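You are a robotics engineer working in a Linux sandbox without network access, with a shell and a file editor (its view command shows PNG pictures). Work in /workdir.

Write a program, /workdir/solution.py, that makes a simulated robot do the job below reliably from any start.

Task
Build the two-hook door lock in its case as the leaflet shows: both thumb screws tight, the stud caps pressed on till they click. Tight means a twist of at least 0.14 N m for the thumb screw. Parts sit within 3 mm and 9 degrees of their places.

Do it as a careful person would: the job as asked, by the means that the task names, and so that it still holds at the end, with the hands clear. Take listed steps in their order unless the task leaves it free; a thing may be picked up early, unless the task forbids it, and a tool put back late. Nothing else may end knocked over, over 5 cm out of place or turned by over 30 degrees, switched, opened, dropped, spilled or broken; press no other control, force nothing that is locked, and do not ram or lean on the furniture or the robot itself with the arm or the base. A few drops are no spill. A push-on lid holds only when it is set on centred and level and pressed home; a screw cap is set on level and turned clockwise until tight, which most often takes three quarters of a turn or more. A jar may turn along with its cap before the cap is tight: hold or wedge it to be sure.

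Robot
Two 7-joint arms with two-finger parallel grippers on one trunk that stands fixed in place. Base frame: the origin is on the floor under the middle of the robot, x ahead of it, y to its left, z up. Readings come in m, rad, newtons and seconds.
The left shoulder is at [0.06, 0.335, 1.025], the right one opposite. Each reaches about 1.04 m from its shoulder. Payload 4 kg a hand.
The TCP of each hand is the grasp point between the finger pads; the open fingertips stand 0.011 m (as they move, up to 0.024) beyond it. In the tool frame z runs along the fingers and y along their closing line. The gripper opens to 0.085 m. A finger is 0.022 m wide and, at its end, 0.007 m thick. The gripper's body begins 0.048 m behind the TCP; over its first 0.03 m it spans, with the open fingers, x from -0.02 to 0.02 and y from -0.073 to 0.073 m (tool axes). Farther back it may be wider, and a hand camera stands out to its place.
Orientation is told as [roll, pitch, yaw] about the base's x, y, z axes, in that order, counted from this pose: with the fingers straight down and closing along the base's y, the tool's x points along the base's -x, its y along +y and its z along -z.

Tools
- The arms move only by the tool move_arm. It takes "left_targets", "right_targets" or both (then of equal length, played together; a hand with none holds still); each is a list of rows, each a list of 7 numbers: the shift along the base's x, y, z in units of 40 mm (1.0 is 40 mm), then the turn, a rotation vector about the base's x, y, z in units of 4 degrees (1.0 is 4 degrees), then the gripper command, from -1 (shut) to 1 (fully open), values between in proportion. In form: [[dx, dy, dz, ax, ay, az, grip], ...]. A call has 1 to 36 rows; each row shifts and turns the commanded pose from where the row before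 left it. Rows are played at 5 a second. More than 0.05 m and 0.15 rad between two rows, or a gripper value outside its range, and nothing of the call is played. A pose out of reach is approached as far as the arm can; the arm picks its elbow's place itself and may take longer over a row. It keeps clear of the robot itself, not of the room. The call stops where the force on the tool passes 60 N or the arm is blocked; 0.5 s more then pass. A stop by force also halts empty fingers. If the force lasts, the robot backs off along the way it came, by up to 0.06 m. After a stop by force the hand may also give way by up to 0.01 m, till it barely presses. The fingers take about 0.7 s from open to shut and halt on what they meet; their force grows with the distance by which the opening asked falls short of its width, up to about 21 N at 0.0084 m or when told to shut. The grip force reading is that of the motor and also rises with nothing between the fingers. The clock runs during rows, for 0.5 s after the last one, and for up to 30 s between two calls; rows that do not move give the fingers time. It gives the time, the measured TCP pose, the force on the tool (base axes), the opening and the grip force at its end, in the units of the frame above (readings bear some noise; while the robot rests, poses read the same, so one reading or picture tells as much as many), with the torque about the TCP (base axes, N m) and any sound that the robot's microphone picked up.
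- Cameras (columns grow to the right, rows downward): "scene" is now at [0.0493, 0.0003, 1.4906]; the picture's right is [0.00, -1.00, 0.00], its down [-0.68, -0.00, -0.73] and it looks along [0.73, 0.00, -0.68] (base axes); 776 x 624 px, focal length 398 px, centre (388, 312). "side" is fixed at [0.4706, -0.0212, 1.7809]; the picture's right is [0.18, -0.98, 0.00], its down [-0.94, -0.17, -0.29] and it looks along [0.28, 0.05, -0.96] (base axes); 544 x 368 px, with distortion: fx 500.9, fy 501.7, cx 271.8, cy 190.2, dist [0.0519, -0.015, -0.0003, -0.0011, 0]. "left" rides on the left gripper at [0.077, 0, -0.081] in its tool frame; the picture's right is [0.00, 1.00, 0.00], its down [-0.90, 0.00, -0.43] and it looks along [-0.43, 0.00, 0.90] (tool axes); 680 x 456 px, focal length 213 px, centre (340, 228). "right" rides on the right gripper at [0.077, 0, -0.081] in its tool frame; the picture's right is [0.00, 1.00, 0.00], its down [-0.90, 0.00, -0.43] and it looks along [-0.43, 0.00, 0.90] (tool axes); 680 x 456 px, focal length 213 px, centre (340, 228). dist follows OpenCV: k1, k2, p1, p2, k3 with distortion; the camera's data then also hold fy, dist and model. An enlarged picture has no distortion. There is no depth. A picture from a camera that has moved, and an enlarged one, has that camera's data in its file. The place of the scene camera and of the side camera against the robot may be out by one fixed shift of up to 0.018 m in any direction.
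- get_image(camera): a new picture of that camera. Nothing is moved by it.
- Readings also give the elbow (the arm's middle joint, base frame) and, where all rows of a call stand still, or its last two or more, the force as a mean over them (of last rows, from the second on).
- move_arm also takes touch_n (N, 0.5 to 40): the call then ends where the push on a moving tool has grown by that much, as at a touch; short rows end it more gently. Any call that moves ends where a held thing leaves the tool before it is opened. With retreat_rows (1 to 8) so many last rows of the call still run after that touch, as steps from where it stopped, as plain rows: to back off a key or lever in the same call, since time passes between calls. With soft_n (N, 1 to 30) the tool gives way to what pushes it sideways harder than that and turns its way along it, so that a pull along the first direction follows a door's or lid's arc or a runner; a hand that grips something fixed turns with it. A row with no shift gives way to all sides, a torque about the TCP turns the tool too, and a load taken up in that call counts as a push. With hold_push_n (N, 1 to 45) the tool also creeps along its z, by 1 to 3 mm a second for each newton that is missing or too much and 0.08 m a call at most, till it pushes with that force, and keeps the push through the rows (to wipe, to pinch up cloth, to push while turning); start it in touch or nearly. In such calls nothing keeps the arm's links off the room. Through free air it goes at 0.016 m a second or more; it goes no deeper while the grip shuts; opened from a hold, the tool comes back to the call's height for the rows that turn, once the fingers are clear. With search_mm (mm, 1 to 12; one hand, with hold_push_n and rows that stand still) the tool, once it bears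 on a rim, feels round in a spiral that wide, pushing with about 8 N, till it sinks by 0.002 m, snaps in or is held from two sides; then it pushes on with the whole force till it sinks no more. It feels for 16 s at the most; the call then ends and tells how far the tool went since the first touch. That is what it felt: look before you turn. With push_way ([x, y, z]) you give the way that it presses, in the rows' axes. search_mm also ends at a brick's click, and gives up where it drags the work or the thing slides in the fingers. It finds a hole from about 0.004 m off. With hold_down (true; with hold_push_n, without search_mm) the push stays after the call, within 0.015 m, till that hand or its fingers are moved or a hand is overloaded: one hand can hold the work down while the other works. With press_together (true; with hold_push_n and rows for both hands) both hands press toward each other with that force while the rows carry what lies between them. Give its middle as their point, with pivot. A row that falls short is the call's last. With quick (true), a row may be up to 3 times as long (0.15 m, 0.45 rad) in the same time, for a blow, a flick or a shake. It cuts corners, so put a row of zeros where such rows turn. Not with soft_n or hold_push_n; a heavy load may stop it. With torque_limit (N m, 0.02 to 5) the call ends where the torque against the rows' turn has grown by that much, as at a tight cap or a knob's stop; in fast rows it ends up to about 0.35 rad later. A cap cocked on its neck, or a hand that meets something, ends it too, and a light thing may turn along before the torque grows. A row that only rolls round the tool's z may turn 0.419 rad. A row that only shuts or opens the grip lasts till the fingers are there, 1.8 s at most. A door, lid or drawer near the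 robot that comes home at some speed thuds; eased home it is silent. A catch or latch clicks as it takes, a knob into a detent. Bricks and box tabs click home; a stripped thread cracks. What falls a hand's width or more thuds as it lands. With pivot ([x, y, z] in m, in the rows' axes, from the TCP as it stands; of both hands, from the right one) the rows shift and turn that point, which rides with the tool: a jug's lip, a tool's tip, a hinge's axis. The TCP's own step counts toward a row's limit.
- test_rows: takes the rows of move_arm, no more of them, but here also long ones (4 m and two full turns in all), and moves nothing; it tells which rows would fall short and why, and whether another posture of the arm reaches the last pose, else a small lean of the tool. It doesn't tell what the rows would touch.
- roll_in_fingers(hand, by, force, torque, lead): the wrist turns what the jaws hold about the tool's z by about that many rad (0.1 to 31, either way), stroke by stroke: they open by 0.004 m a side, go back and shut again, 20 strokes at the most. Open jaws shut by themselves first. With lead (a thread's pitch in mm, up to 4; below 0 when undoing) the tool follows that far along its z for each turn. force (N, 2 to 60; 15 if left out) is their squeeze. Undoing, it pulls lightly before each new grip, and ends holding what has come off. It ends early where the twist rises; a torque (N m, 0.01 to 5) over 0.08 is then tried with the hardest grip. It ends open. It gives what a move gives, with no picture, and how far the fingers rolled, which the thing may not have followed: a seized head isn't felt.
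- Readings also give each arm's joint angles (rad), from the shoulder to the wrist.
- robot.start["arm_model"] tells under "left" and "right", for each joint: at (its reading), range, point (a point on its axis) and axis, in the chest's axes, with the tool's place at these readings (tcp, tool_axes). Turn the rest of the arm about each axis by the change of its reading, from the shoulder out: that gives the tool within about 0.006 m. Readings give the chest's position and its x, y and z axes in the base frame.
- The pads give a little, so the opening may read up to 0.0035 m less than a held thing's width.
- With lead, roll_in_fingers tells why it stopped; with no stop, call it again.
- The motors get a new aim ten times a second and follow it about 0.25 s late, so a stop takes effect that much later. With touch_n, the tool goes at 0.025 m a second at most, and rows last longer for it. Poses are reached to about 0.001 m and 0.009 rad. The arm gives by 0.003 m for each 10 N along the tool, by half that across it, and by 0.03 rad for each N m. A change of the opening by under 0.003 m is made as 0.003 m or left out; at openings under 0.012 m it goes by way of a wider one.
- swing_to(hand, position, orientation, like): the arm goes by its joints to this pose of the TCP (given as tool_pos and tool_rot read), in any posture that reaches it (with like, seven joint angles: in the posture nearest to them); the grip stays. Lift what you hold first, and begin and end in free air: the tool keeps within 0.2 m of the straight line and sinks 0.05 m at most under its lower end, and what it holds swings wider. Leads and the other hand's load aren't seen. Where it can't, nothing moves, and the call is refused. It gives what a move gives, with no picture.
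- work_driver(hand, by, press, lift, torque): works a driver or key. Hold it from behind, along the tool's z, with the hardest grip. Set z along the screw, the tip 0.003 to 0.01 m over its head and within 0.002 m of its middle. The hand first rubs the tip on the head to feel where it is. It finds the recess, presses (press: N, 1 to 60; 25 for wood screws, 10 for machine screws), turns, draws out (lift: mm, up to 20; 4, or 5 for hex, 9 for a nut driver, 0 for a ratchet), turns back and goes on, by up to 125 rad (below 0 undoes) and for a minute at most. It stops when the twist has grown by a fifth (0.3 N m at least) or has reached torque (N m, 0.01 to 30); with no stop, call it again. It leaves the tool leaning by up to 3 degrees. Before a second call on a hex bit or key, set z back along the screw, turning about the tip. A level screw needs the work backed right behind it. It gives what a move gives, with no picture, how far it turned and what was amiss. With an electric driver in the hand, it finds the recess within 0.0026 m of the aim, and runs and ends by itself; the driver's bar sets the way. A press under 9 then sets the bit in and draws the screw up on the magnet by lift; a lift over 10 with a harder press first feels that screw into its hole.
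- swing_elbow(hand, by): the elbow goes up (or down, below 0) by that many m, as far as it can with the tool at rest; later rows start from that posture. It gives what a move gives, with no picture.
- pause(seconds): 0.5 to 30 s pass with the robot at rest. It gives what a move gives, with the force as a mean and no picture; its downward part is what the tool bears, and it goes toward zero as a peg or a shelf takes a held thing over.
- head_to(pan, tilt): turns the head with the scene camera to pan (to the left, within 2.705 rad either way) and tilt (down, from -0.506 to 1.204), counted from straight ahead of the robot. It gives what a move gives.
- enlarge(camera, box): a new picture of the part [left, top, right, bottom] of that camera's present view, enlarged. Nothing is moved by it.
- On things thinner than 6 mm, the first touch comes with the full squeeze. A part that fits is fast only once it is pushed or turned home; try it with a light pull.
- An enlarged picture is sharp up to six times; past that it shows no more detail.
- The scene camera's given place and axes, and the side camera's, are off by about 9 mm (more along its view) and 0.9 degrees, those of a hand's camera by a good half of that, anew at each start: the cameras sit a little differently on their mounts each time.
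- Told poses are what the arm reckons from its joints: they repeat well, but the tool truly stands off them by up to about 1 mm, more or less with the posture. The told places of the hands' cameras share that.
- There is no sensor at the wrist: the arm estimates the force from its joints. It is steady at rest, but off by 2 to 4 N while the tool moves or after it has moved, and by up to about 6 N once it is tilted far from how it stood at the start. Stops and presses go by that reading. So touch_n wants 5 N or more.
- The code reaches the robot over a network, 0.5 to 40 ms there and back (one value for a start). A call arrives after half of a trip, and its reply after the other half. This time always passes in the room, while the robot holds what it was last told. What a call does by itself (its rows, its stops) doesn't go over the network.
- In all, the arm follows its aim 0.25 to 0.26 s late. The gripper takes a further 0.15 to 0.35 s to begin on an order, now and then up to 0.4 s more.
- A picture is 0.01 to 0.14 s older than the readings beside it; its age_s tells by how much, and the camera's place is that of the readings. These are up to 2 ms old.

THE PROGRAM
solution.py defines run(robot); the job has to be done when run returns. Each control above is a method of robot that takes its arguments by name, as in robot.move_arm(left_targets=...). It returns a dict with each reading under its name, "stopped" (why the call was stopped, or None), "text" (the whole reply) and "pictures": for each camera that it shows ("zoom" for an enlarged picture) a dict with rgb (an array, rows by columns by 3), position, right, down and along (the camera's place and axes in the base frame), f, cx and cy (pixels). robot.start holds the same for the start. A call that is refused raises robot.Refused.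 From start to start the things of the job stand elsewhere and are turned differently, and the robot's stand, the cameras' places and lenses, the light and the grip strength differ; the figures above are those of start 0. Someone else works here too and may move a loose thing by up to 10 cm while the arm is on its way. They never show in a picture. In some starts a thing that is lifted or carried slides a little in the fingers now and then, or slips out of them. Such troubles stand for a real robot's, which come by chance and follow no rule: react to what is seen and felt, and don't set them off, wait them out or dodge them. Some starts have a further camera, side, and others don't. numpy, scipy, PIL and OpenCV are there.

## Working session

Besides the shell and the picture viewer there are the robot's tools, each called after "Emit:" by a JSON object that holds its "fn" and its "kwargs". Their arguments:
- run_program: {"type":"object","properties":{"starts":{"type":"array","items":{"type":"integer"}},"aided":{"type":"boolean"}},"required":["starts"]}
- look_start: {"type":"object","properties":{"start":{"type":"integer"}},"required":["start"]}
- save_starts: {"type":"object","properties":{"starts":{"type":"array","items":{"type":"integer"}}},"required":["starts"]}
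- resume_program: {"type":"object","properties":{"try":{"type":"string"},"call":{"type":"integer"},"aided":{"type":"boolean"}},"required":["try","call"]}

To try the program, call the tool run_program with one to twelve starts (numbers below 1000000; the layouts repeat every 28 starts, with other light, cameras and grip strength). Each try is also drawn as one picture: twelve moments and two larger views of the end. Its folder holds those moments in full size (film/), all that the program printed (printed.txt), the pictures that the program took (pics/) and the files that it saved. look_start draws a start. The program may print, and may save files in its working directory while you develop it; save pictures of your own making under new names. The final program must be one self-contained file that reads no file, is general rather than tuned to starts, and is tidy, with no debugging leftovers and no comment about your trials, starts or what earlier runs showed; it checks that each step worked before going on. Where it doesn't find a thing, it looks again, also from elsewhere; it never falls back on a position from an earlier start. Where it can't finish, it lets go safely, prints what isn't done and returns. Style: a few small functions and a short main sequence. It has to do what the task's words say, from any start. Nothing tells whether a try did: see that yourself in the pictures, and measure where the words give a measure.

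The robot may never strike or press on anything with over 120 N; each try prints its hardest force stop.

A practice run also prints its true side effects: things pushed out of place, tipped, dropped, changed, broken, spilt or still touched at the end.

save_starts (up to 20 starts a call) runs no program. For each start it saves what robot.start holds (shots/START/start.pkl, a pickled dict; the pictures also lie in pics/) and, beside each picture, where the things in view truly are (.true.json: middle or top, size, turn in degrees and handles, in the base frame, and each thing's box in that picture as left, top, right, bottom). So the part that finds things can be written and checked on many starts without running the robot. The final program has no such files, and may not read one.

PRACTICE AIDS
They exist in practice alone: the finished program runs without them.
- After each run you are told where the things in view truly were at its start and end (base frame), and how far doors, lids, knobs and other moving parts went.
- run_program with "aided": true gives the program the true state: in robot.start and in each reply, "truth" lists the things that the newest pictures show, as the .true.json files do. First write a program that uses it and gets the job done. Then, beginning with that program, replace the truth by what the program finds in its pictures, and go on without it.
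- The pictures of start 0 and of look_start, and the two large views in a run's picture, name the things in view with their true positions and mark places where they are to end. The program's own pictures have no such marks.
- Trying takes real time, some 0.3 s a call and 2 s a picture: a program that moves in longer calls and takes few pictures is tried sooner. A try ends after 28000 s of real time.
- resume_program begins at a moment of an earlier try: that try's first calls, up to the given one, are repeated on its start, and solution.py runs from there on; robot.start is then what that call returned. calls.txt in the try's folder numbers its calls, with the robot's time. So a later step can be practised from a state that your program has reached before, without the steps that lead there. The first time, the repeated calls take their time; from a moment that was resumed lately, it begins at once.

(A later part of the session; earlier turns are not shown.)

```bash
cd /workdir && cat src/00_head.py src/10_geometry.py src/20_parts.py src/22_kinds.py src/25_gripper.py
```

```text
"""Builds the two-hook door lock. Lengths are in mm and angles in degrees unless a name says otherwise."""
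import itertools
from dataclasses import dataclass
from functools import cache, cached_property

import cv2
import numpy as np
from numpy.linalg import inv, norm
from scipy import ndimage
from scipy.optimize import linear_sum_assignment
from scipy.spatial.distance import cdist
from scipy.spatial.transform import Rotation

VOXEL = 0.5
LOWER, UPPER = 0, -1
X, Y, Z = np.eye(3)
# ---------------------------------------------------------------- poses and solids

def pose(xyz=(0, 0, 0), yaw=0.0, rot=None):
    """A 4 x 4 pose from a place and either a yaw or a rotation matrix."""
    T = np.eye(4)
    T[:3, :3] = turn((0, 0, yaw)) if rot is None else rot
    T[:3, 3] = xyz
    return T


def turn(vector):
    return Rotation.from_rotvec(np.array(vector, float), degrees=True).as_matrix()


def turn_vector(rot):
    return Rotation.from_matrix(rot[:3, :3]).as_rotvec(degrees=True)


def apply(T, points):
    return np.asarray(points, float) @ T[:3, :3].T + T[:3, 3]


def nudge(T, step):
    """T shifted by step[:3] and turned about its own origin by step[3:]."""
    return pose(T[:3, 3] + step[:3], rot=turn(step[3:]) @ T[:3, :3])


def offset(T, origin):
    """The step that nudges origin to T."""
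    return np.r_[T[:3, 3] - origin[:3, 3], turn_vector(T[:3, :3] @ origin[:3, :3].T)]


def freedom(T, shifts, turns, frame=None):
    """The likely nudges of T as columns: shifts along and turns about the axes of a frame (the base's, at T)."""
    frame = pose(T[:3, 3]) if frame is None else frame
    axes, arm = frame[:3, :3], T[:3, 3] - frame[:3, 3]
    swing = np.radians(np.cross(axes.T, arm).T)
    return np.block([[axes, swing], [np.zeros((3, 3)), axes]]) * np.r_[shifts, turns]


def unit(v):
    return v / np.maximum(norm(v, axis=-1, keepdims=True), 1e-9)


def arccos(value):
    return np.degrees(np.arccos(np.clip(value, -1, 1)))


def heading(degrees):
    return np.array([np.cos(np.radians(degrees)), np.sin(np.radians(degrees))])


def bearing(v):
    return np.degrees(np.arctan2(v[1], v[0]))


def circle(r, x=0.0, y=0.0, corners=28):
    return heading(np.arange(corners) * 360 / corners).T * r + (x, y)


def rectangle(x0, x1, y0, y1, r=0.0):
    (x0, x1), (y0, y1) = sorted((x0, x1)), sorted((y0, y1))
    corners = np.array([(x1 - r, y1 - r), (x0 + r, y1 - r), (x0 + r, y0 + r), (x1 - r, y0 + r)])
    if not r:
        return corners
    return np.array([c + r * heading(90 * k + a) for k, c in enumerate(corners) for a in (0, 30, 60, 90)])


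def mirrored(half):
    """A whole outline from its half at x >= 0."""
    return np.array(list(half) + [(-x, y) for x, y in half[::-1] if x])


def box_crossing(low, high, points, way):
    """How far along its way each point's ray enters and leaves a box."""
    cuts = np.stack([(low - points) / (way + 1e-9), (high - points) / (way + 1e-9)])
    return np.maximum(cuts.min(0).max(-1), 0.5), cuts.max(0).min(-1)


class Solid:
    """An outline drawn out from low to high along an axis, whose place in the outline z then takes.

    top and foot are (height, inset) of a taper at that end; a hole takes material away and shows one rim."""

    def __init__(self, outline, low, high, top=None, foot=None, hole=False, rim=UPPER, along="z"):
        outline = np.array(outline, float)
        x, y = outline.T
        if (np.sum(x * np.roll(y, -1) - y * np.roll(x, -1)) < 0) != hole:
            outline = outline[::-1]
        outward = unit(np.roll(outline, -1, 0) - outline)[:, ::-1] * (1, -1)
        before = np.roll(outward, 1, 0)
        mitre = (outward + before) / (1 + np.sum(outward * before, 1))[:, None]
        levels = [(low, foot[1]), (low + foot[0], 0)] if foot else [(low, 0)]
        levels += [(high - top[0], 0), (high, top[1])] if top else [(high, 0)]
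        self.rings = np.array([np.c_[outline - mitre * inset, np.full(len(x), z)] for z, inset in levels])
        self.hole, self.rim, self.axes = hole, rim, {"x": [2, 1, 0], "y": [0, 2, 1], "z": [0, 1, 2]}[along]

    def edges(self):
        """The edges as (start, end, normal of one face, normal of the other)."""
        here, ahead = self.rings, np.roll(self.rings, -1, 1)
        sides = unit(np.cross(ahead[:-1] - here[:-1], here[1:] - here[:-1]))
        cap = np.broadcast_to((0.0, 0.0, 1.0), here[:1].shape)
        faces = np.concatenate([-cap, sides, cap])
        around = np.stack([here, ahead, faces[:-1], faces[1:]], 2)
        upright = np.stack([here[:-1], here[1:], sides, np.roll(sides, 1, 1)], 2)
        edges = around[self.rim] if self.hole else np.concatenate([around, upright])
        return edges.reshape(-1, 4, 3)[..., self.axes]

    def draw(self, mask, project):
        """Draws the solid's silhouette into a mask."""
        rings = np.round(project(self.rings[..., self.axes]) * 16).astype(np.int32)
        walls = np.stack([rings[0], np.roll(rings[0], 1, 0), np.roll(rings[-1], 1, 0), rings[-1]], 1)
        for face in (*rings, *walls):
            cv2.fillPoly(mask, [face], 1, shift=4)

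    def stamp(self, filled, corner):
        """Draws the solid into a voxel grid."""
        grid = filled.transpose(self.axes)
        rings = (self.rings - corner[self.axes]) / VOXEL
        heights = rings[:, 0, 2]
        for k in range(max(0, round(heights[0]) - self.hole), min(grid.shape[2], round(heights[-1]) + 1 + self.hole)):
            at = np.interp(k, heights, np.arange(len(rings)))
            below = min(int(at), len(rings) - 2)
            outline = rings[below] + (at - below) * (rings[below + 1] - rings[below])
            mask = np.zeros(grid.shape[:2], np.uint8)
            cv2.fillPoly(mask, [np.round(outline[:, 1::-1] * 16).astype(np.int32)], 1, shift=4)
            grid[:, :, k][mask > 0] = not self.hole


class Shape:
    """A rigid body made of solids, with its edges, its inside and points on its skin."""

    def __init__(self, *solids):
        self.solids = solids
        self.measure(np.concatenate([solid.edges() for solid in solids]))

    def measure(self, edges):
        self.edges, one, other = edges, edges[:, 2], edges[:, 3]
        self.sharp = (np.sum(one * other, 1) < 0.6) | (np.maximum(one[:, 2], other[:, 2]) > 0.999)
        self.low, self.high = self.edges[:, 0].min(0), self.edges[:, 0].max(0)
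        self.middle, self.radius = (self.low + self.high) / 2, norm(self.high - self.low) / 2
        self.corner = self.low - 2 * VOXEL
        self.corners = np.array(list(itertools.product(*zip(self.low, self.high))))

    @cached_property
    def filled(self):
        grid = np.zeros(np.ceil((self.high - self.corner) / VOXEL).astype(int) + 3, bool)
        for solid in self.solids:
            solid.stamp(grid, self.corner)
        return grid

    @cached_property
    def core(self):
        return ndimage.binary_erosion(self.filled)

    @cached_property
    def skin(self):
        cells = np.argwhere(self.filled & ~self.core)
        cells = cells[np.random.default_rng(0).permutation(len(cells))]
        points = cells[np.unique(cells // 4, axis=0, return_index=True)[1]] * VOXEL + self.corner
        return np.clip(points, self.low, self.high)

    def draw(self, mask, T, project):
        for solid in self.solids:
            if not solid.hole:
                solid.draw(mask, lambda points: project(apply(T, points)))

    def hides(self, points, eye):
        """Which of the points lie behind this body as seen from the eye (all in its frame)."""
        way = unit(eye - points)
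        enter, leave = box_crossing(self.low, self.high, points, way)
        hidden = np.zeros(len(points), bool)
        crossing = np.flatnonzero(leave > enter)
        if len(crossing):
            steps = np.linspace(enter[crossing], leave[crossing], int(min(70, (leave - enter).max() / 0.7)) + 2)
            cells = np.round((points[crossing] + steps[..., None] * way[crossing] - self.corner) / VOXEL).astype(int)
            hidden[crossing] = self.core[cells[..., 0], cells[..., 1], cells[..., 2]].any(0)
        return hidden


class Assembly(Shape):
    """Several (shape, pose) pairs taken as one body."""

    def __init__(self, bodies):
        self.bodies = bodies
        self.measure(np.concatenate([shape.edges @ T[:3, :3].T + np.outer((1, 1, 0, 0), T[:3, 3]) for shape, T in bodies]))
        self.skin = np.concatenate([apply(T, shape.skin) for shape, T in bodies])

    def draw(self, mask, T, project):
        for shape, place in self.bodies:
            shape.draw(mask, T @ place, project)

    def hides(self, points, eye):
        return np.any([shape.hides(apply(inv(T), points), apply(inv(T), eye)) for shape, T in self.bodies], 0)
# ---------------------------------------------------------------- the shapes of the parts

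BEVEL = (0.3, 0.3)
BOTH = (-1, 1)
STAND_HOLES = (-50, 0, 50)


def pin(r, x, y, low, high, taper=(3.0, 1.2)):
    return Solid(circle(r, x, y), low, high, top=taper)


def bore(r, x, y, low, high, rim=UPPER):
    return Solid(circle(r, x, y), low, high, hole=True, rim=rim)


def block(x0, x1, y0, y1, low, high, r=0.0, **kind):
    return Solid(rectangle(x0, x1, y0, y1, r), low, high, **kind)


def case_shape():
    ring = heading(np.linspace(129, 411, 12)).T
    solids = [block(-110, 110, -31, 31, 0, 3, r=4, top=BEVEL), block(-20, 20, 28, 31, 0, 7.5, top=BEVEL),
              block(18, 40, -22.3, 1.3, 3, 6), block(19.6, 38.4, -20.7, -0.3, 3, 6, hole=True),
              block(-37.4, -20.6, -25, 4.3, 3, 6), block(-35.8, -22.2, -25, 2.7, 3, 6, hole=True),
              Solid(np.r_[14.8 * ring, 13.4 * ring[::-1]] + (0, -5), 3, 6)]
    for s in BOTH:
        solids += [block(20 * s, 110 * s, 28, 31, 0, 21, top=BEVEL), block(107 * s, 110 * s, -26.5, 31, 0, 21, top=BEVEL),
                   block(20.3 * s, 43.7 * s, 16.7, 28, 3, 6), block(21.9 * s, 42.1 * s, 18.3, 27.5, 3, 6, hole=True),
                   pin(6.5, 96 * s, 17, 3, 21, (0.5, 0.5)), bore(2.8, 96 * s, 17, 9, 21),
                   pin(3.5, 92 * s, -11, 3, 29), pin(4, 58 * s, -5, 3, 19.5)]
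        solids += [pin(2, x * s, y, 3, 9, (2.5, 1)) for x, y in ((8.7, 13), (49.3, -22), (66.7, -22))]
    return Shape(*solids)


CRANK = [(6, 9.6), (6, 17), (4.2, 21.2), (0, 23)]


def hook_shape():
    boss = mirrored([(6, -9.6), (9.2, -6.3), (11, -2.3), (11, 2.3), (9.2, 6.3)] + CRANK)
    claw = [(-6, -38), (-2.9, -44), (4.1, -47), (13, -46), (19, -41), (21, -34), (20, -29.1), (14.1, -29.1),
            (13, -35), (10, -37), (6, -35)]
    return Shape(Solid(list(boss) + claw, 0, 9, top=BEVEL), bore(4.5, 0, 0, 0, 9), pin(2.5, 0, 17, 9, 17))


def hub_shape():
    disc = [(2, -11.8), (5.8, -10.5), (9, -7.9), (11.1, -4.4), (11.9, -0.5), (11.4, 3.4), (9.7, 6.9), (7, 9.5)]
    return Shape(Solid(mirrored(disc + CRANK), 0, 9, top=BEVEL), block(-4.65, 4.65, -4.65, 4.65, 0, 9, hole=True),
                 pin(2.5, 0, 17, 9, 17))


def faceplate_shape():
    outline = [(125, 0), (125, 18), (-125, 18), (-125, 0)]
    for x, height in ((-58, 10), (-29, 12), (58, 10)):
        outline += [(x - 7, 0), (x - 7, height), (x + 7, height), (x + 7, 0)]
    solids = [Solid(outline, -20, -16, along="y")]
    for s in BOTH:
        solids += [block(82 * s, 102 * s, -16, 10, 0, 12), bore(4.05, 92 * s, 0, 0, 12)]
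    return Shape(*solids)


def cover_shape():
    solids = [block(-110, 110, -29, 29, 0, 3, r=4, top=BEVEL), bore(6.5, 0, -7, 0, 3)]
    for s in BOTH:
        solids += [bore(3.3, 96 * s, 15, 0, 3), bore(4.1, 92 * s, -13, 0, 3), pin(3, 62 * s, 16, 3, 28, (3, 1))]
    return Shape(*solids)


def backplate_shape():
    return Shape(block(-76, 76, -24, 24, 0, 9, r=9, top=(0.5, 0.5)), bore(6.5, 0, -10, 0, 9), bore(9, -32, -8, 0, 9),
                 bore(3.55, -62, 13, 0, 9), bore(3.55, 62, 13, 0, 9))


def handle_shape():
    arch = mirrored([(34, 41.8), (42, 38.2), (46, 30), (47, 0), (36.3, 0), (34, 25), (29.2, 29.6)])
    foot = mirrored([(7.2, 44.3), (9, 54), (9, 62), (7.8, 66.5), (4.5, 69.8), (0, 71)])[:, ::-1]
    solids = [Solid(arch, -7, 7, top=(1, 1), foot=(1, 1), along="y")]
    for s in BOTH:
        solids += [Solid(foot * (s, 1), 0, 8, top=(0.5, 0.5)), bore(3.55, 62 * s, 0, 0, 8)]
    return Shape(*solids)


def lever_shape():
    half = [(0, -9.5), (4.7, -8.2), (8.2, -4.7), (9.5, 0), (8.1, 5.1), (5, 28), (2.4, 31)]
    return Shape(Solid(mirrored(half)[:, ::-1], 0, 16, top=(0.6, 0.6)),
                 block(-4.5, 4.5, -4.5, 4.5, 0, 13, hole=True, rim=LOWER))


SHAPES = {
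    "case": case_shape(), "hook": hook_shape(), "hub": hub_shape(), "faceplate": faceplate_shape(),
    "cover": cover_shape(), "backplate": backplate_shape(), "handle": handle_shape(), "lever": lever_shape(),
    "plunger": Shape(Solid(mirrored([(2, -21), (6, -15), (6, 21)]), 0, 11, top=BEVEL)),
    "detent": Shape(block(-8, 8, -9, 9, 0, 13.2, top=BEVEL, foot=(0.5, 0.5)), bore(3.6, 0, 0, 13, 13.2)),
    "guide": Shape(block(-9, 9, -4, 4, 0, 15.8, top=(0.5, 0.5), foot=(0.5, 0.5))),
    "bar": Shape(block(-70, 70, -6.5, 6.5, 0, 6, r=4.5, top=BEVEL), *(bore(3.35, x, 0, 0, 6) for x in (-58, 0, 58))),
    "screw": Shape(Solid(circle(9.9), 11.5, 22, top=(0.7, 0.7), foot=(0.7, 0.7)), Solid(circle(3), 0, 11.5, foot=(2, 1))),
    "spindle": Shape(block(-4, 4, -4, 4, 0, 43, top=(2, 1.5))),
    "cylinder": Shape(Solid(circle(8.5), 0, 22, top=(0.7, 0.7), foot=(1.5, 1)), bore(5.5, 0, 0, 21.8, 22),
                      block(-0.7, 0.7, -4.3, 4.3, 21, 22, hole=True)),
    "cap": Shape(Solid(circle(7), 0, 10.2), bore(3.5, 0, 0, 0, 8, LOWER)),
    "rack": Shape(block(-40, 40, -5, 5, 0, 4), block(40, 50, -65, 65, 0, 10), block(-50, -40, -65, 65, 0, 10)),
    "stand": Shape(block(-75, 75, -16, 16, 0, 18.5, r=3, top=(0.5, 0.5)), *(bore(3.1, x, 0, 4, 18.5) for x in STAND_HOLES)),
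}
# ---------------------------------------------------------------- the kinds of parts, and the leaflet's steps

@dataclass(frozen=True)
class Grip:
    """Two opposite faces of a part: their distance, the bearing of the line between them (None for a round part),
    and their extent along the pads and in height. The pads' middle may be set off by shift to either side."""
    width: float
    across: float
    span: tuple
    heights: tuple
    shift: float = 6.0
    centre: tuple = (0, 0)
    cost: float = 0.0


@dataclass(eq=False)
class Kind:
    """How many there are, their colour, the least turn that leaves one the same, how high over its seat one enters,
    its grips, and its directions that may point down after a fall."""
    name: str
    count: int
    tone: str
    period: int
    entry: float = 0.0
    grips: tuple = ()
    falls: tuple = ()

    @cached_property
    def shape(self):
        return SHAPES[self.name]

    @cached_property
    def rests(self):
        """The poses in which it can lie on the plane z = 0, the upright one first."""
        turns = [turn(arccos(-down[2]) * (unit(np.cross(down, (0, 0, -1))) if down[:2].any() else X))
                 for down in unit(np.array([(0, 0, -1), *self.falls], float))]
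        return [pose((0, 0, -(self.shape.edges[:, 0] @ rot[2]).min()), rot=rot) for rot in turns]

    def yaws(self, rest, step):
        """The yaws that give it different looks in a rest."""
        return np.arange(0, self.period if abs(rest[2, 2]) > 0.999 else 360, step)


ROUND = 30
CRANK_PIN = Grip(5, None, (-1, 1), (9, 15), 7, (0, 17), 7)
KINDS = {kind.name: kind for kind in (
    Kind("case", 1, "grey", 360, 0, (Grip(62, 90, (-19, 19), (0, 3)),)),
    Kind("plunger", 1, "brass", 360, 3,
         (Grip(12, 0, (-17, 17), (0, 11), 7, (0, 2)), Grip(42, 90, (-2, 2), (0, 11), cost=2)), (X,)),
    Kind("detent", 1, "red", 180, 3, (Grip(16, 0, (-9, 9), (0, 13)), Grip(18, 90, (-8, 8), (0, 13))), (X, Y, Z)),
    Kind("guide", 2, "pale", 180, 18, (Grip(18, 0, (-4, 4), (0, 15), 9), Grip(8, 90, (-9, 9), (0, 15))), (X, Y)),
    Kind("hub", 1, "brass", 360, 6,
         (Grip(23.8, 0, (-2, 2), (0, 9)), Grip(34.8, 90, (-1, 1), (0, 9), 5, (0, 5.6), 1), CRANK_PIN),
         ((0, -0.28, 0.96), (-0.93, 0.37, 0))),
    Kind("hook", 2, "grey", 360, 16.5,
         (Grip(22, 0, (-2, 2), (0, 9)), Grip(70, 93, (-2, 2), (0, 9), 5, (2, -12), 4), CRANK_PIN),
         ((0, -0.13, 0.99), (-0.99, -0.14, 0))),
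    Kind("bar", 1, "brass", 180, 8, (Grip(13, 90, (-40, 40), (0, 6), 8),)),
    Kind("faceplate", 1, "grey", 360, 26, (Grip(4, 90, (-22, 22), (0, 18), 7, (0, -18)),)),
    Kind("cover", 1, "grey", 360, 8,
         (Grip(58, 90, (-40, 40), (0, 3), 8), *(Grip(6, None, (-1, 1), (3, 25), 0, (62 * s, 16), 8) for s in BOTH))),
    Kind("screw", 2, "brass", ROUND, 8, (Grip(19.8, None, (-1, 1), (12, 21)),), (X, Z, (0.84, 0, -0.54))),
    Kind("backplate", 1, "pale", 360, 25, (Grip(48, 90, (-40, 40), (0, 9), 12),)),
    Kind("spindle", 1, "black", 90, 30, (Grip(8, 0, (-4, 4), (22, 41), 8), Grip(8, 90, (-4, 4), (22, 41), 8)), (X,)),
    Kind("lever", 1, "black", 360, 13, (Grip(19, 90, (-1, 1), (0, 15)), Grip(40.5, 0, (-1, 1), (0, 15), 5, (10.75, 0), 2)),
         ((0.16, -0.99, 0), (0.16, 0.99, 0), Z)),
    Kind("cylinder", 1, "brass", 180, 9, (Grip(17, None, (-1, 1), (2, 21)),), (X, Z)),
    Kind("handle", 1, "pale", 180, 16,
         (Grip(14, 90, (-29, 29), (30, 41), 10), *(Grip(34.7, 0, (-3, 3), (0, 8), 7, (53.6 * s, 0), 9) for s in BOTH)),
         ((0, 1, 0.06),)),
    Kind("cap", 2, "black", ROUND, 8, (Grip(14, None, (-1, 1), (0, 10)),), (X, Z)),
    Kind("rack", 1, "brass", 180), Kind("stand", 1, "brass", 180))}

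# The parts in the leaflet's order, before and after the screws are tightened, each with its seat in the case's frame.
INSIDE = [("plunger", -29, -20, 3), ("detent", 29, -10.5, 3), ("guide", -32, 24, 3), ("guide", 32, 24, 3),
          ("hub", 0, -5, 3), ("hook", -58, -5, 3), ("hook", 58, -5, 3), ("bar", 0, 12, 12), ("faceplate", 0, -11, 3),
          ("cover", 0, 2, 21), ("screw", -96, 17, 16.2), ("screw", 96, 17, 16.2)]
OUTSIDE = [("backplate", 0, 5, 24), ("spindle", 0, -5, 3), ("lever", 0, -5, 33), ("cylinder", -32, -3, 24),
           ("handle", 0, 18, 33), ("cap", -62, 18, 41), ("cap", 62, 18, 41)]
LEAFLET = INSIDE + OUTSIDE
TIGHT_SCREW_HEIGHT = 12.0
# What a part goes onto or into, where that is not the case.
MATES = {"screw": "cover", "backplate": "cover", "spindle": "hub", "lever": "spindle", "cylinder": "backplate",
         "handle": "cover", "cap": "cover"}


@dataclass(eq=False)
class Thing:
    """A part where it is in the base frame and, once it is in the lock, its seat."""
    kind: Kind
    pose: np.ndarray
    seat: np.ndarray = None

    @property
    def body(self):
        return self.kind.shape, self.pose

    @property
    def middle(self):
        return apply(self.pose, self.kind.shape.middle)

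    @property
    def corners(self):
        return apply(self.pose, self.kind.shape.corners)

    @property
    def skin(self):
        return apply(self.pose, self.kind.shape.skin)

    @property
    def upright(self):
        return self.pose[2, 2] > 0.98
# ---------------------------------------------------------------- the gripper, in its tool frame

FULLY_OPEN = 85.2
PAD_WIDTH, PAD_LENGTH, PAD_THICKNESS = 22.0, 37.5, 6.6


def fingertip(opening):
    """How far the fingertips stand beyond the TCP."""
    return np.sqrt(57.49 ** 2 - (opening / 2 - 5.7) ** 2) - 33.08


def pad_outline(opening):
    """A pad's (x, z) outline, whose end has rounded corners."""
    tip = fingertip(opening)
    return mirrored([(11, tip - PAD_LENGTH)] + [(6.28, tip - 4.72) + 4.72 * heading(a) for a in (0, 22.5, 45, 67.5, 90)])


@cache
def pad_corners(opening):
    layers = (s * (opening / 2 + depth) for s in BOTH for depth in (0, PAD_THICKNESS))
    return np.array([(x, y, z) for y in layers for x, z in pad_outline(opening)])


def gripper_boxes(narrow, wide=None):
    """(low, high) corners of boxes round the hand while its opening goes from narrow to wide."""
    inner, outer, tip = narrow / 2, (narrow if wide is None else wide) / 2, fingertip(narrow)
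    finger = np.array([[(-11, inner, tip - PAD_LENGTH), (11, outer + PAD_THICKNESS, tip)],
                       [(-11, inner, tip - 45), (11, outer + 13, tip - 9)],
                       [(-20, inner, -85), (20, outer + 32, tip - 37)]])
    body = [[(-22, -73, -85), (22, 73, -48)], [(-45, -60, -330), (45, 60, -68)], [(52, -24, -115), (104, 24, -52)],
            [(-62, -24, -155), (-35, 24, -95)], [(0, -48, -215), (100, 48, -150)]]
    return np.concatenate([finger, np.sort(finger * (1, -1, 1), axis=1), body])


def open_fingers_shape():
    """The open pads and the palm, on which a hand's camera is gauged."""
    pad = pad_outline(FULLY_OPEN)
    palm = mirrored([(15.16, -55), (15.16, -49.27), (7.79, -49.27), (0, -51.34)])[:, ::-1]
    layers = [sorted((inner * s, outer * s)) for s in BOTH for inner, outer in ((42.76, 44.33), (44.33, 49.4))]
    return Shape(*(Solid(pad, *layer, along="y") for layer in layers), Solid(palm, 8.47, 11.47, along="x"))


OPEN_FINGERS = open_fingers_shape()
KNUCKLES = np.array([[(-15, 47, -50), (15, 62, -29)], [(-15, -62, -50), (15, -47, -29)], [(-15, 36, -60), (15, 62, -38)],
                     [(-15, -62, -60), (15, -36, -38)], [(-20, -25, -75), (12.5, 25, -54.5)]])
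```

```bash
cd /workdir && cat src/30_vision.py src/35_survey.py
```

```text
# ---------------------------------------------------------------- fitting shapes to pictures

def greenness(rgb, least=0.06, surely=0.13):
    """From 0 to 1: how much a colour is that of the table."""
    red, green, blue = np.moveaxis(rgb, -1, 0)
    return np.clip(((green - np.maximum(red, blue)) / (green + 15) - least) / (surely - least), 0, 1)


def tint_of(rgb):
    """The gains that take a camera's colour cast out of a picture with the table in it."""
    small = cv2.resize(rgb.astype(np.float32), None, fx=0.2, fy=0.2, interpolation=cv2.INTER_AREA).reshape(-1, 3)
    green = greenness(small, 0.0, 1.0)
    table = np.median(small[green >= 0.7 * np.percentile(green, 95)], 0)
    return np.float32((0.81, 1, 0.81) * table[[1, 1, 1]] / table)


def balanced(rgb, tint):
    """A picture with its cast taken out and its exposure evened out on the table's green."""
    rgb = rgb * tint
    table = rgb[::4, ::4, 1][greenness(rgb[::4, ::4]) > 0.5]
    return rgb * np.float32(170 / np.median(table)) if len(table) > 500 else rgb


class View:
    """A picture with its camera's pose, and the boxes of the hand (in the tool's frame) that stand in it."""

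    def __init__(self, rgb, f, centre, camera, tool, boxes):
        self.rgb, self.f, self.centre = rgb, f, np.array(centre, float)
        self.camera, self.eye, self.tool, self.boxes = camera, camera[:3, 3], tool, boxes
        self.size = np.array(rgb.shape[1::-1])
        self.smooth = cv2.GaussianBlur(rgb, (0, 0), 0.8)

    def project(self, points):
        local = (points - self.eye) @ self.camera[:3, :3]
        return self.f * local[..., :2] / np.maximum(local[..., 2:], 1.0) + self.centre

    def cast(self, pixels, height):
        """Where the rays through pixels meet the level plane at a height."""
        pixels = (np.asarray(pixels, float) - self.centre) / self.f
        rays = np.concatenate([pixels, np.ones_like(pixels[..., :1])], -1) @ self.camera[:3, :3].T
        return self.eye + rays * (height - self.eye[2]) / np.minimum(rays[..., 2:], -0.05)

    def pixel_slopes(self, points):
        """How each point's pixel moves with the point: N x 2 x 3."""
        axes = self.camera[:3, :3].T
        local = (points - self.eye) @ axes.T
        return self.f / local[:, 2, None, None] * (axes[:2] - (local[:, :2] / local[:, 2:])[..., None] * axes[2])

    def scale(self, point):
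        """Pixels per mm at a point."""
        return self.f / max(1.0, (point - self.eye) @ self.camera[:3, 2])

    def colours(self, pixels):
        flat = pixels.reshape(len(pixels), -1, 2).astype(np.float32)
        values = cv2.remap(self.smooth, flat, None, cv2.INTER_LINEAR, borderMode=cv2.BORDER_REPLICATE)
        return values.reshape(pixels.shape[:-1] + (3,))

    def shows(self, points, others=()):
        """Which points are in the picture and behind neither the hand nor the other (shape, pose) pairs."""
        pixels = self.project(points)
        shown = np.all((pixels > 3) & (pixels < self.size - 4), 1)
        back = inv(self.tool)
        near = apply(back, points)[:, None]
        enter, leave = box_crossing(self.boxes[:, 0], self.boxes[:, 1], near, unit(apply(back, self.eye) - near))
        shown &= ~np.any(leave > enter, 1)
        for shape, T in others:
            back = inv(T)
            shown[shown] = ~shape.hides(apply(back, points[shown]), apply(back, self.eye))
        return shown

    def silhouette(self, shape, T, margin=0, zoom=1.0):
        """The shape's mask in a window round it, and that window's top left pixel."""
        pixels = zoom * self.project(apply(T, shape.corners))
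        corner = np.floor(pixels.min(0)).astype(int) - margin
        mask = np.zeros(np.minimum(np.ceil(pixels.max(0)).astype(int) + margin + 1 - corner, 3000)[::-1], np.uint8)
        shape.draw(mask, T, lambda points: zoom * self.project(points) - corner)
        return mask, corner


@dataclass
class Contour:
    """Points on the edges of a body that a view shows, their outward normals there, and which lie on its outline."""
    view: View
    points: np.ndarray
    normals: np.ndarray
    outline: np.ndarray
    spacing: float

    @property
    def weights(self):
        return np.where(self.outline, 1.0, 0.5)

    def pose_slopes(self, T):
        """How far each point moves along its normal, in pixels, with a nudge of T."""
        slopes = np.einsum("ni,nij->nj", self.normals, self.view.pixel_slopes(self.points))
        return np.c_[slopes, np.radians(np.cross(self.points - T[:3, 3], slopes))]

    def bareness(self):
        """The share of the outline just inside of which the picture shows the table."""
        inset = max(3.0, 0.8 * self.view.scale(self.points[0]))
        colours = self.view.colours((self.view.project(self.points) - inset * self.normals)[:, None])[:, 0]
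        return np.sum(self.outline & (greenness(colours) > 0.9) & (colours[:, 1] > 110)) / max(1, self.outline.sum())

    def edges(self, reach):
        """The picture's edges along each normal: their offsets in pixels, and strengths from 0 to 1."""
        along = np.arange(-reach - 4, reach + 5)
        across = self.normals[:, None, ::-1] * (1, -1) * np.array([-1.5, 0, 1.5])[:, None]
        line = self.view.project(self.points)[:, None] + along[:, None] * self.normals[:, None]
        profile = self.view.colours(line[:, :, None] + across[:, None]).mean(2)
        slope = norm(profile[:, 4:-2] - profile[:, 2:-4], axis=2) / 2
        left, mid, right = slope[:, :-2], slope[:, 1:-1], slope[:, 2:]
        peak = (mid > left) & (mid >= right)
        where = along[4:-4] + peak * (left - right) / np.minimum(2 * (left - 2 * mid + right), -1e-6)
        strength = peak * mid ** 2 / (mid ** 2 + 4.0 ** 2) * (mid / (ndimage.maximum_filter1d(mid, 7, axis=1) + 1e-6)) ** 2
        green = greenness(profile)
        before, after = green[:, 1:-7], green[:, 7:-1]
        return where, strength * np.where(self.outline[:, None], 1 - 0.7 * before, 1 - 0.7 * np.minimum(before, after))


def contour(shape, T, view, others=(), spacing=3.0, most=500):
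    """What a view shows of a shape's outline and sharp edges."""
    start, end, one, other = shape.edges.transpose(1, 0, 2)
    sight = apply(inv(T), view.eye) - start
    facing = (np.sum(one * sight, 1) > 0).astype(int) + (np.sum(other * sight, 1) > 0)
    seen = np.flatnonzero((facing == 1) | (facing == 2) & shape.sharp)
    a, b = apply(T, start[seen]), apply(T, end[seen])
    run = view.project(b) - view.project(a)
    length = np.minimum(norm(run, axis=1), 3000) / facing[seen] + 1e-9
    ends = np.cumsum(length)
    spacing = max(spacing, ends[-1] / (3 * most))
    marks = np.arange(0, ends[-1], spacing)
    k = np.searchsorted(ends, marks)
    points = b[k] - ((ends[k] - marks) / length[k])[:, None] * (b - a)[k]
    keep = np.flatnonzero(view.shows(points, [(shape, T)] + list(others)))
    spacing *= max(1, len(keep) / most)
    keep = keep[np.linspace(0, len(keep) - 1, min(most, len(keep))).astype(int)]
    points, k = points[keep], k[keep]
    normals = unit(run[k])[:, ::-1] * (1, -1)
    outward = np.einsum("nij,nj->ni", view.pixel_slopes(points), (one + other)[seen[k]] @ T[:3, :3].T)
    normals *= np.where(np.sum(normals * outward, 1) < 0, -1, 1)[:, None]
    return Contour(view, points, normals, facing[seen[k]] == 1, spacing)


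@dataclass
class Fit:
    """A pose, the share of the shape's edges that the pictures bear out there, and those edges' length in pixels."""
    pose: np.ndarray
    support: float
    length: float = 0.0

    @property
    def evidence(self):
        return (self.support - 0.35) * self.length


def best_fit(fits):
    return max(fits, key=lambda found: found.support)


DRAWS = np.random.default_rng(0).normal(size=(2500, 6)) * np.linspace(0, 1.6, 2500)[:, None] ** 0.5


def best_draw(contours, T, spread, z, extent):
    """Of many poses within an extent of z, the one whose edges meet most of the pictures', and how closely they lie."""
    draws, score, gaps = extent * DRAWS, 0, []
    for c in contours:
        moves = c.pose_slopes(T) @ spread @ draws.T
        reach = int(np.clip(np.percentile(np.abs(moves[:, -200:]), 98), 4, 90))
        gaps.append(max(1.0, reach / 12))
        strength = c.edges(reach)[1]
        bell = -(np.arange(-round(2 * gaps[-1]), round(2 * gaps[-1]) + 1) / gaps[-1]) ** 2 / 6
        ridge = np.pad(ndimage.grey_dilation(strength, structure=bell[None]).clip(0), ((0, 0), (1, 1)))
        cells = np.clip(np.round(moves).astype(int) + reach + 1, 0, 2 * reach + 2)
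        score = score + c.weights @ np.take_along_axis(ridge, cells, 1)
    score = score / sum(c.weights.sum() for c in contours) - 0.004 * np.sum((z + draws) ** 2, 1)
    return z + draws[np.argmax(score)], max(gaps)


def pulled(contours, T, spread, z, blur):
    """One least-squares step of z towards the edges within about blur pixels, and the share of edges so found."""
    A, b, found = np.eye(6), -z, 0
    for c in contours:
        where, strength = c.edges(int(3 * blur) + 1)
        near = strength * np.exp(-where ** 2 / (2 * blur ** 2))
        total = near.sum(1)
        slopes = c.pose_slopes(T) @ spread
        weighted = slopes.T * c.weights * total / (total + 0.15) / (3 * blur) ** 2
        A, b = A + weighted @ slopes, b + weighted @ (np.sum(near * where, 1) / (total + 1e-9))
        found += c.weights @ near.max(1)
    return z + np.linalg.solve(A, b), found / sum(c.weights.sum() for c in contours)


def fit(shape, guess, spread, views, others=()):
    """The pose, some likely nudges (the columns of spread) from the guess, that lays a shape on the views' edges."""
    z, support, blur = np.zeros(6), 0.0, 1.0
    finest = max(1.0, 0.15 * views[0].scale(apply(guess, shape.middle)))
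    for extent in (1.0, 0.35, 0, 0, 0, 0, 0):
        T = nudge(guess, spread @ z)
        contours = [c for c in (contour(shape, T, view, others) for view in views) if len(c.points) > 11]
        if not contours:
            return Fit(guess, 0.0)
        if extent:
            z, blur = best_draw(contours, T, spread, z, extent)
            blur *= 2
        else:
            z, support = pulled(contours, T, spread, z, max(blur, finest))
            blur *= 0.6
    support *= min(1.0, 1.2 - 2 * np.mean([c.bareness() for c in contours]))
    return Fit(nudge(guess, spread @ z), support, sum(c.spacing * c.weights.sum() for c in contours))
# ---------------------------------------------------------------- finding the things on the table

TABLE = 740.0
RACKED = ("bar", "cover")


def tones(rgb):
    """For each tone of part, how well each pixel's colour suits it."""
    red, green, blue = np.moveaxis(rgb, -1, 0)
    warm, ruddy = (red - blue) / (red + blue + 30) > 0.19, (red - green) / (red + green + 30) > 0.21
    glare, dark = rgb.min(-1) > 150, rgb.max(-1) < 110
    suits = {"brass": warm & ~ruddy | glare, "red": ruddy, "black": dark & ~warm, "grey": ~warm, "pale": ~warm & ~dark}
    return {tone: np.where(fits, 1, 0.4).astype(np.float32) for tone, fits in suits.items()}


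def grown(mask, by):
    return cv2.dilate(mask.astype(np.uint8), cv2.getStructuringElement(cv2.MORPH_ELLIPSE, (2 * by + 1,) * 2)) > 0


def window(image, corner, size):
    """A part of an image, with zeros where it reaches beyond."""
    shift = np.float32([[1, 0, -corner[0]], [0, 1, -corner[1]]])
    return cv2.warpAffine(image, shift, (int(size[0]), int(size[1])), flags=cv2.INTER_NEAREST)


def stencil(mask, rim):
    """Weights that give the contrast between a mask and the rim round it."""
    ring = grown(mask, rim) & (mask == 0)
    return (0.5 * mask / max(1, mask.sum()) - 0.5 * ring / max(1, ring.sum())).astype(np.float32)


class Scan:
    """A view of the table, split into its green, the stuff on it that is yet to be named, and the rest."""

    def __init__(self, view):
        self.view, self.tones = view, tones(view.smooth)
        self.scale = view.scale(view.cast(view.centre, TABLE))
        self.green = greenness(view.smooth) > 0.5
        hand = np.zeros(self.green.shape, np.uint8)
        for box in view.boxes:
            corners = view.project(apply(view.tool, list(itertools.product(*box.T))))
            cv2.fillConvexPoly(hand, cv2.convexHull(corners.astype(np.int32)), 1)
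        wide = 2 * int(55 * self.scale) + 1
        rest = np.pad(~self.green, wide, constant_values=True).astype(np.uint8)
        beyond = cv2.morphologyEx(rest, cv2.MORPH_OPEN, np.ones((wide, wide), np.uint8))[wide:-wide, wide:-wide]
        self.stuff = ~self.green & ~grown(hand | beyond, 3)

    def account_for(self, thing):
        mask, corner = self.view.silhouette(*thing.body, margin=8)
        self.stuff &= window(grown(mask, int(2 * self.scale)).astype(np.uint8), -corner, self.view.size) == 0

    def blobs(self):
        """The patches of stuff as (area in square mm, box, centre), largest first."""
        solid = cv2.morphologyEx(self.stuff.astype(np.uint8), cv2.MORPH_OPEN, np.ones((3, 3), np.uint8))
        _, _, stats, centres = cv2.connectedComponentsWithStats(grown(solid, 2).astype(np.uint8))
        blobs = [(s[4] / self.view.scale(self.view.cast(c, TABLE)) ** 2, s[:4], c) for s, c in zip(stats[1:], centres[1:])]
        return sorted((b for b in blobs if b[0] > 110), key=lambda b: -b[0])

    def evidence(self, kind, corner, size):
        """In a window: 1 for stuff of the kind's colour, down to -1 for the table."""
        stuff, green = (window(mask.astype(np.uint8), corner, size) for mask in (self.stuff, self.green))
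        return stuff * (2 * window(self.tones[kind.tone], corner, size) - 1) - green

    def contrast(self, kind, T):
        mask, corner = self.view.silhouette(kind.shape, T, margin=8)
        evidence, weights = self.evidence(kind, corner, mask.shape[::-1]), stencil(mask, int(2 * self.scale) + 1)
        return np.sum(evidence * weights) / (0.3 + 0.7 * np.abs(weights)[evidence != 0].sum())

    def match(self, kind, rest, box, centre):
        """The contrast and pose at which a kind, resting in one way, best covers a blob."""
        shape, view = kind.shape, self.view
        middle = apply(rest, shape.middle)
        spot = view.cast(centre, TABLE + middle[2])
        radius = shape.radius * view.scale(spot)
        zoom = min(1.0, (14 + shape.radius / 6) / radius)
        pad = int(max(radius, 2 * radius - box[2:].max())) + 12
        corner = box[:2] - pad
        evidence = self.evidence(kind, corner, box[2:] + 2 * pad)
        evidence = cv2.resize(evidence, None, fx=zoom, fy=zoom, interpolation=cv2.INTER_AREA)
        best = (-1, None)
        for yaw in kind.yaws(rest, 5 if shape.radius > 60 else 15):
            T = pose(spot, yaw) @ pose(-middle) @ rest
            mask, at = view.silhouette(shape, T, margin=3, zoom=zoom)
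            if np.all(np.less_equal(mask.shape, evidence.shape)):
                _, score, _, found = cv2.minMaxLoc(cv2.matchTemplate(evidence, stencil(mask, 2), cv2.TM_CCORR))
                if score > best[0]:
                    moved = view.cast(centre + corner + (found - at + 0.5) / zoom - 0.5, spot[2])
                    best = (score, pose(moved - spot) @ T)
        return best


def likeness(kind, guess, scans, others):
    """How well the scans that show it bear out a kind near a guessed pose, and the pose that the best of them gives."""
    shape, results = kind.shape, []
    racked, middle = kind.name in RACKED, apply(guess, shape.middle)
    spread = freedom(guess, (2.5, 2.5, 3 * racked), (3 * racked, 3 * racked, 2.5 if shape.radius > 60 else 7), pose(middle))
    for scan in scans:
        shown = scan.view.shows(apply(guess, shape.skin[::len(shape.skin) // 40 + 1])).mean()
        if shown > 0.5:
            found = fit(shape, guess, spread, [scan.view], others)
            results.append((shown ** 4, (found.support + scan.contrast(kind, found.pose)) / 2, found.pose))
    if not results:
        return Fit(guess, 0.0)
    weights, scores, poses = zip(*results)
    return Fit(poses[np.argmax(np.multiply(weights, scores))], np.average(scores, weights=weights))


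def variants(kind, T, view):
    """The poses that look much like T in a view: turned end for end, and lower down for what may be off its rack."""
    middle = apply(T, kind.shape.middle)
    places = [view.cast(view.project(middle), middle[2] - drop) for drop in ((0, 8) if kind.name in RACKED else (0,))]
    return [pose(place, yaw) @ pose(-middle) @ T for place in places for yaw in (0, 180) if yaw in kind.yaws(T, 180)]


def name_blob(blob, scan, scans, options, others, crowd):
    """Fits of the (kind, rest) options that a blob may be, or be a part of where it is up to crowd times their size."""
    area, box, centre = blob
    spot, matches, fits = scan.view.cast(centre, TABLE), [], {}
    for kind, rest in options:
        rest = pose((0, 0, 9 if kind.name in RACKED else 0)) @ rest
        size = grown(scan.view.silhouette(kind.shape, pose(spot) @ rest, 2)[0], 2).sum() / scan.view.scale(spot) ** 2
        low, high = (0.45 / crowd, 12) if kind.shape.radius > 60 else (0.45, 1.7 * crowd)
        if low < area / size < high:
            matches.append((*scan.match(kind, rest, box, centre), kind))
    least = max([0.3] + [score - 0.2 for score, _, _ in matches])
    for score, T, kind in matches:
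        for guess in variants(kind, T, scan.view) if score > least else ():
            fits[kind] = best_fit([likeness(kind, guess, scans, others), fits.get(kind, Fit(guess, 0.0))])
    return fits


def find_things(scans, wanted, known):
    """The things that the scans show besides the known ones; wanted lists the kind of each that there should be.

    Where some are known already, the others may have had a fall."""
    sightings, things = [], list(known)

    def note(fits):
        kind = max(fits, key=lambda kind: fits[kind].support)
        sightings.append(fits)
        things.append(Thing(kind, fits[kind].pose))
        account_for(things[-1])

    def account_for(thing, spindle=KINDS["spindle"]):
        if thing.kind.name == "stand" and spindle in wanted:
            found = best_fit(likeness(spindle, thing.pose @ pose((x, 0, 4)), scans, [thing.body]) for x in STAND_HOLES)
            if found.support > 0.4:
                note({spindle: found})
        for scan in scans:
            scan.account_for(thing)

    for thing in known:
        account_for(thing)
    for least, crowd in ((0.66, 1), (0.58, 1), (0.5, 4), (0.4, 4)):
        sure = [thing.kind for thing in things[len(known):]]
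        options = [(kind, rest) for kind in dict.fromkeys(wanted) if sure.count(kind) < wanted.count(kind)
                   for rest in kind.rests[:None if known else 1]]
        for scan in scans:
            for blob in scan.blobs():
                x, y, width, height = blob[1]
                if scan.stuff[y:y + height, x:x + width].sum() > 0.4 * blob[0] * scan.scale ** 2:
                    fits = name_blob(blob, scan, scans, options, [t.body for t in things if t.kind.name in RACKED], crowd)
                    if fits and best_fit(fits.values()).support > least:
                        note(fits)
    scores = np.array([[fits[kind].support if kind in fits else 0 for kind in wanted] for fits in sightings])
    pairs = zip(*linear_sum_assignment(scores.reshape(len(sightings), len(wanted)), maximize=True))
    return [Thing(wanted[k], sightings[i][wanted[k]].pose) for i, k in pairs if scores[i, k] > 0.35]


def still_there(thing, scans, things):
    others = [other.body for other in things if other is not thing and other.kind.name in RACKED + ("stand",)]
    found = likeness(thing.kind, thing.pose, scans, others)
    return found.support > 0.55 and norm(apply(found.pose, thing.kind.shape.middle) - thing.middle) < 5


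class Table:
    """A map of the table's top, and points on its backdrop: the leaflet that leans there and the wall beyond."""
    CELL, CORNER, SIZE = 4.0, np.array([380.0, -760.0]), (170, 380)

    def __init__(self, scans, things):
        cells = np.stack(np.indices(self.SIZE), -1).reshape(-1, 2) * self.CELL + self.CORNER
        points = np.c_[cells, np.full(len(cells), TABLE)]
        top = self.covered([thing.skin for thing in things])
        for scan in scans:
            pixels = scan.view.project(points).reshape(*self.SIZE, 2).astype(np.float32)
            top |= cv2.remap(scan.green.astype(np.uint8), pixels, None, cv2.INTER_NEAREST) > 0
        patches = ndimage.label(ndimage.binary_opening(ndimage.binary_closing(top, iterations=2), iterations=3))[0]
        self.top = ndimage.binary_fill_holes(patches == np.bincount(patches[patches > 0]).argmax())
        columns = np.flatnonzero(self.top.any(0))[6:-6:2]
        edge = np.c_[self.SIZE[0] - self.top[::-1, columns].argmax(0), columns] * self.CELL + self.CORNER
        edge[edge[:, 0] > edge[:, 0].max() - 25, 0] += 30
        self.backdrop = np.concatenate([np.c_[edge + (0.2 * z + depth, 0), np.full(len(edge), TABLE + z)]
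                                        for z in range(0, 300, 12) for depth in (0, 35, 70)])

    def cells(self, points):
        index = np.clip(np.round((points[..., :2] - self.CORNER) / self.CELL).astype(int), 0, np.array(self.SIZE) - 1)
        return index[..., 0], index[..., 1]

    def covered(self, clouds):
        grid = np.zeros(self.SIZE, bool)
        for points in clouds:
            grid[self.cells(points)] = True
        return grid

    def room(self, clouds, points):
        """How far each of the points is from the table's edge and from the clouds of points."""
        return self.CELL * ndimage.distance_transform_edt(self.top & ~self.covered(clouds))[self.cells(points)]
```

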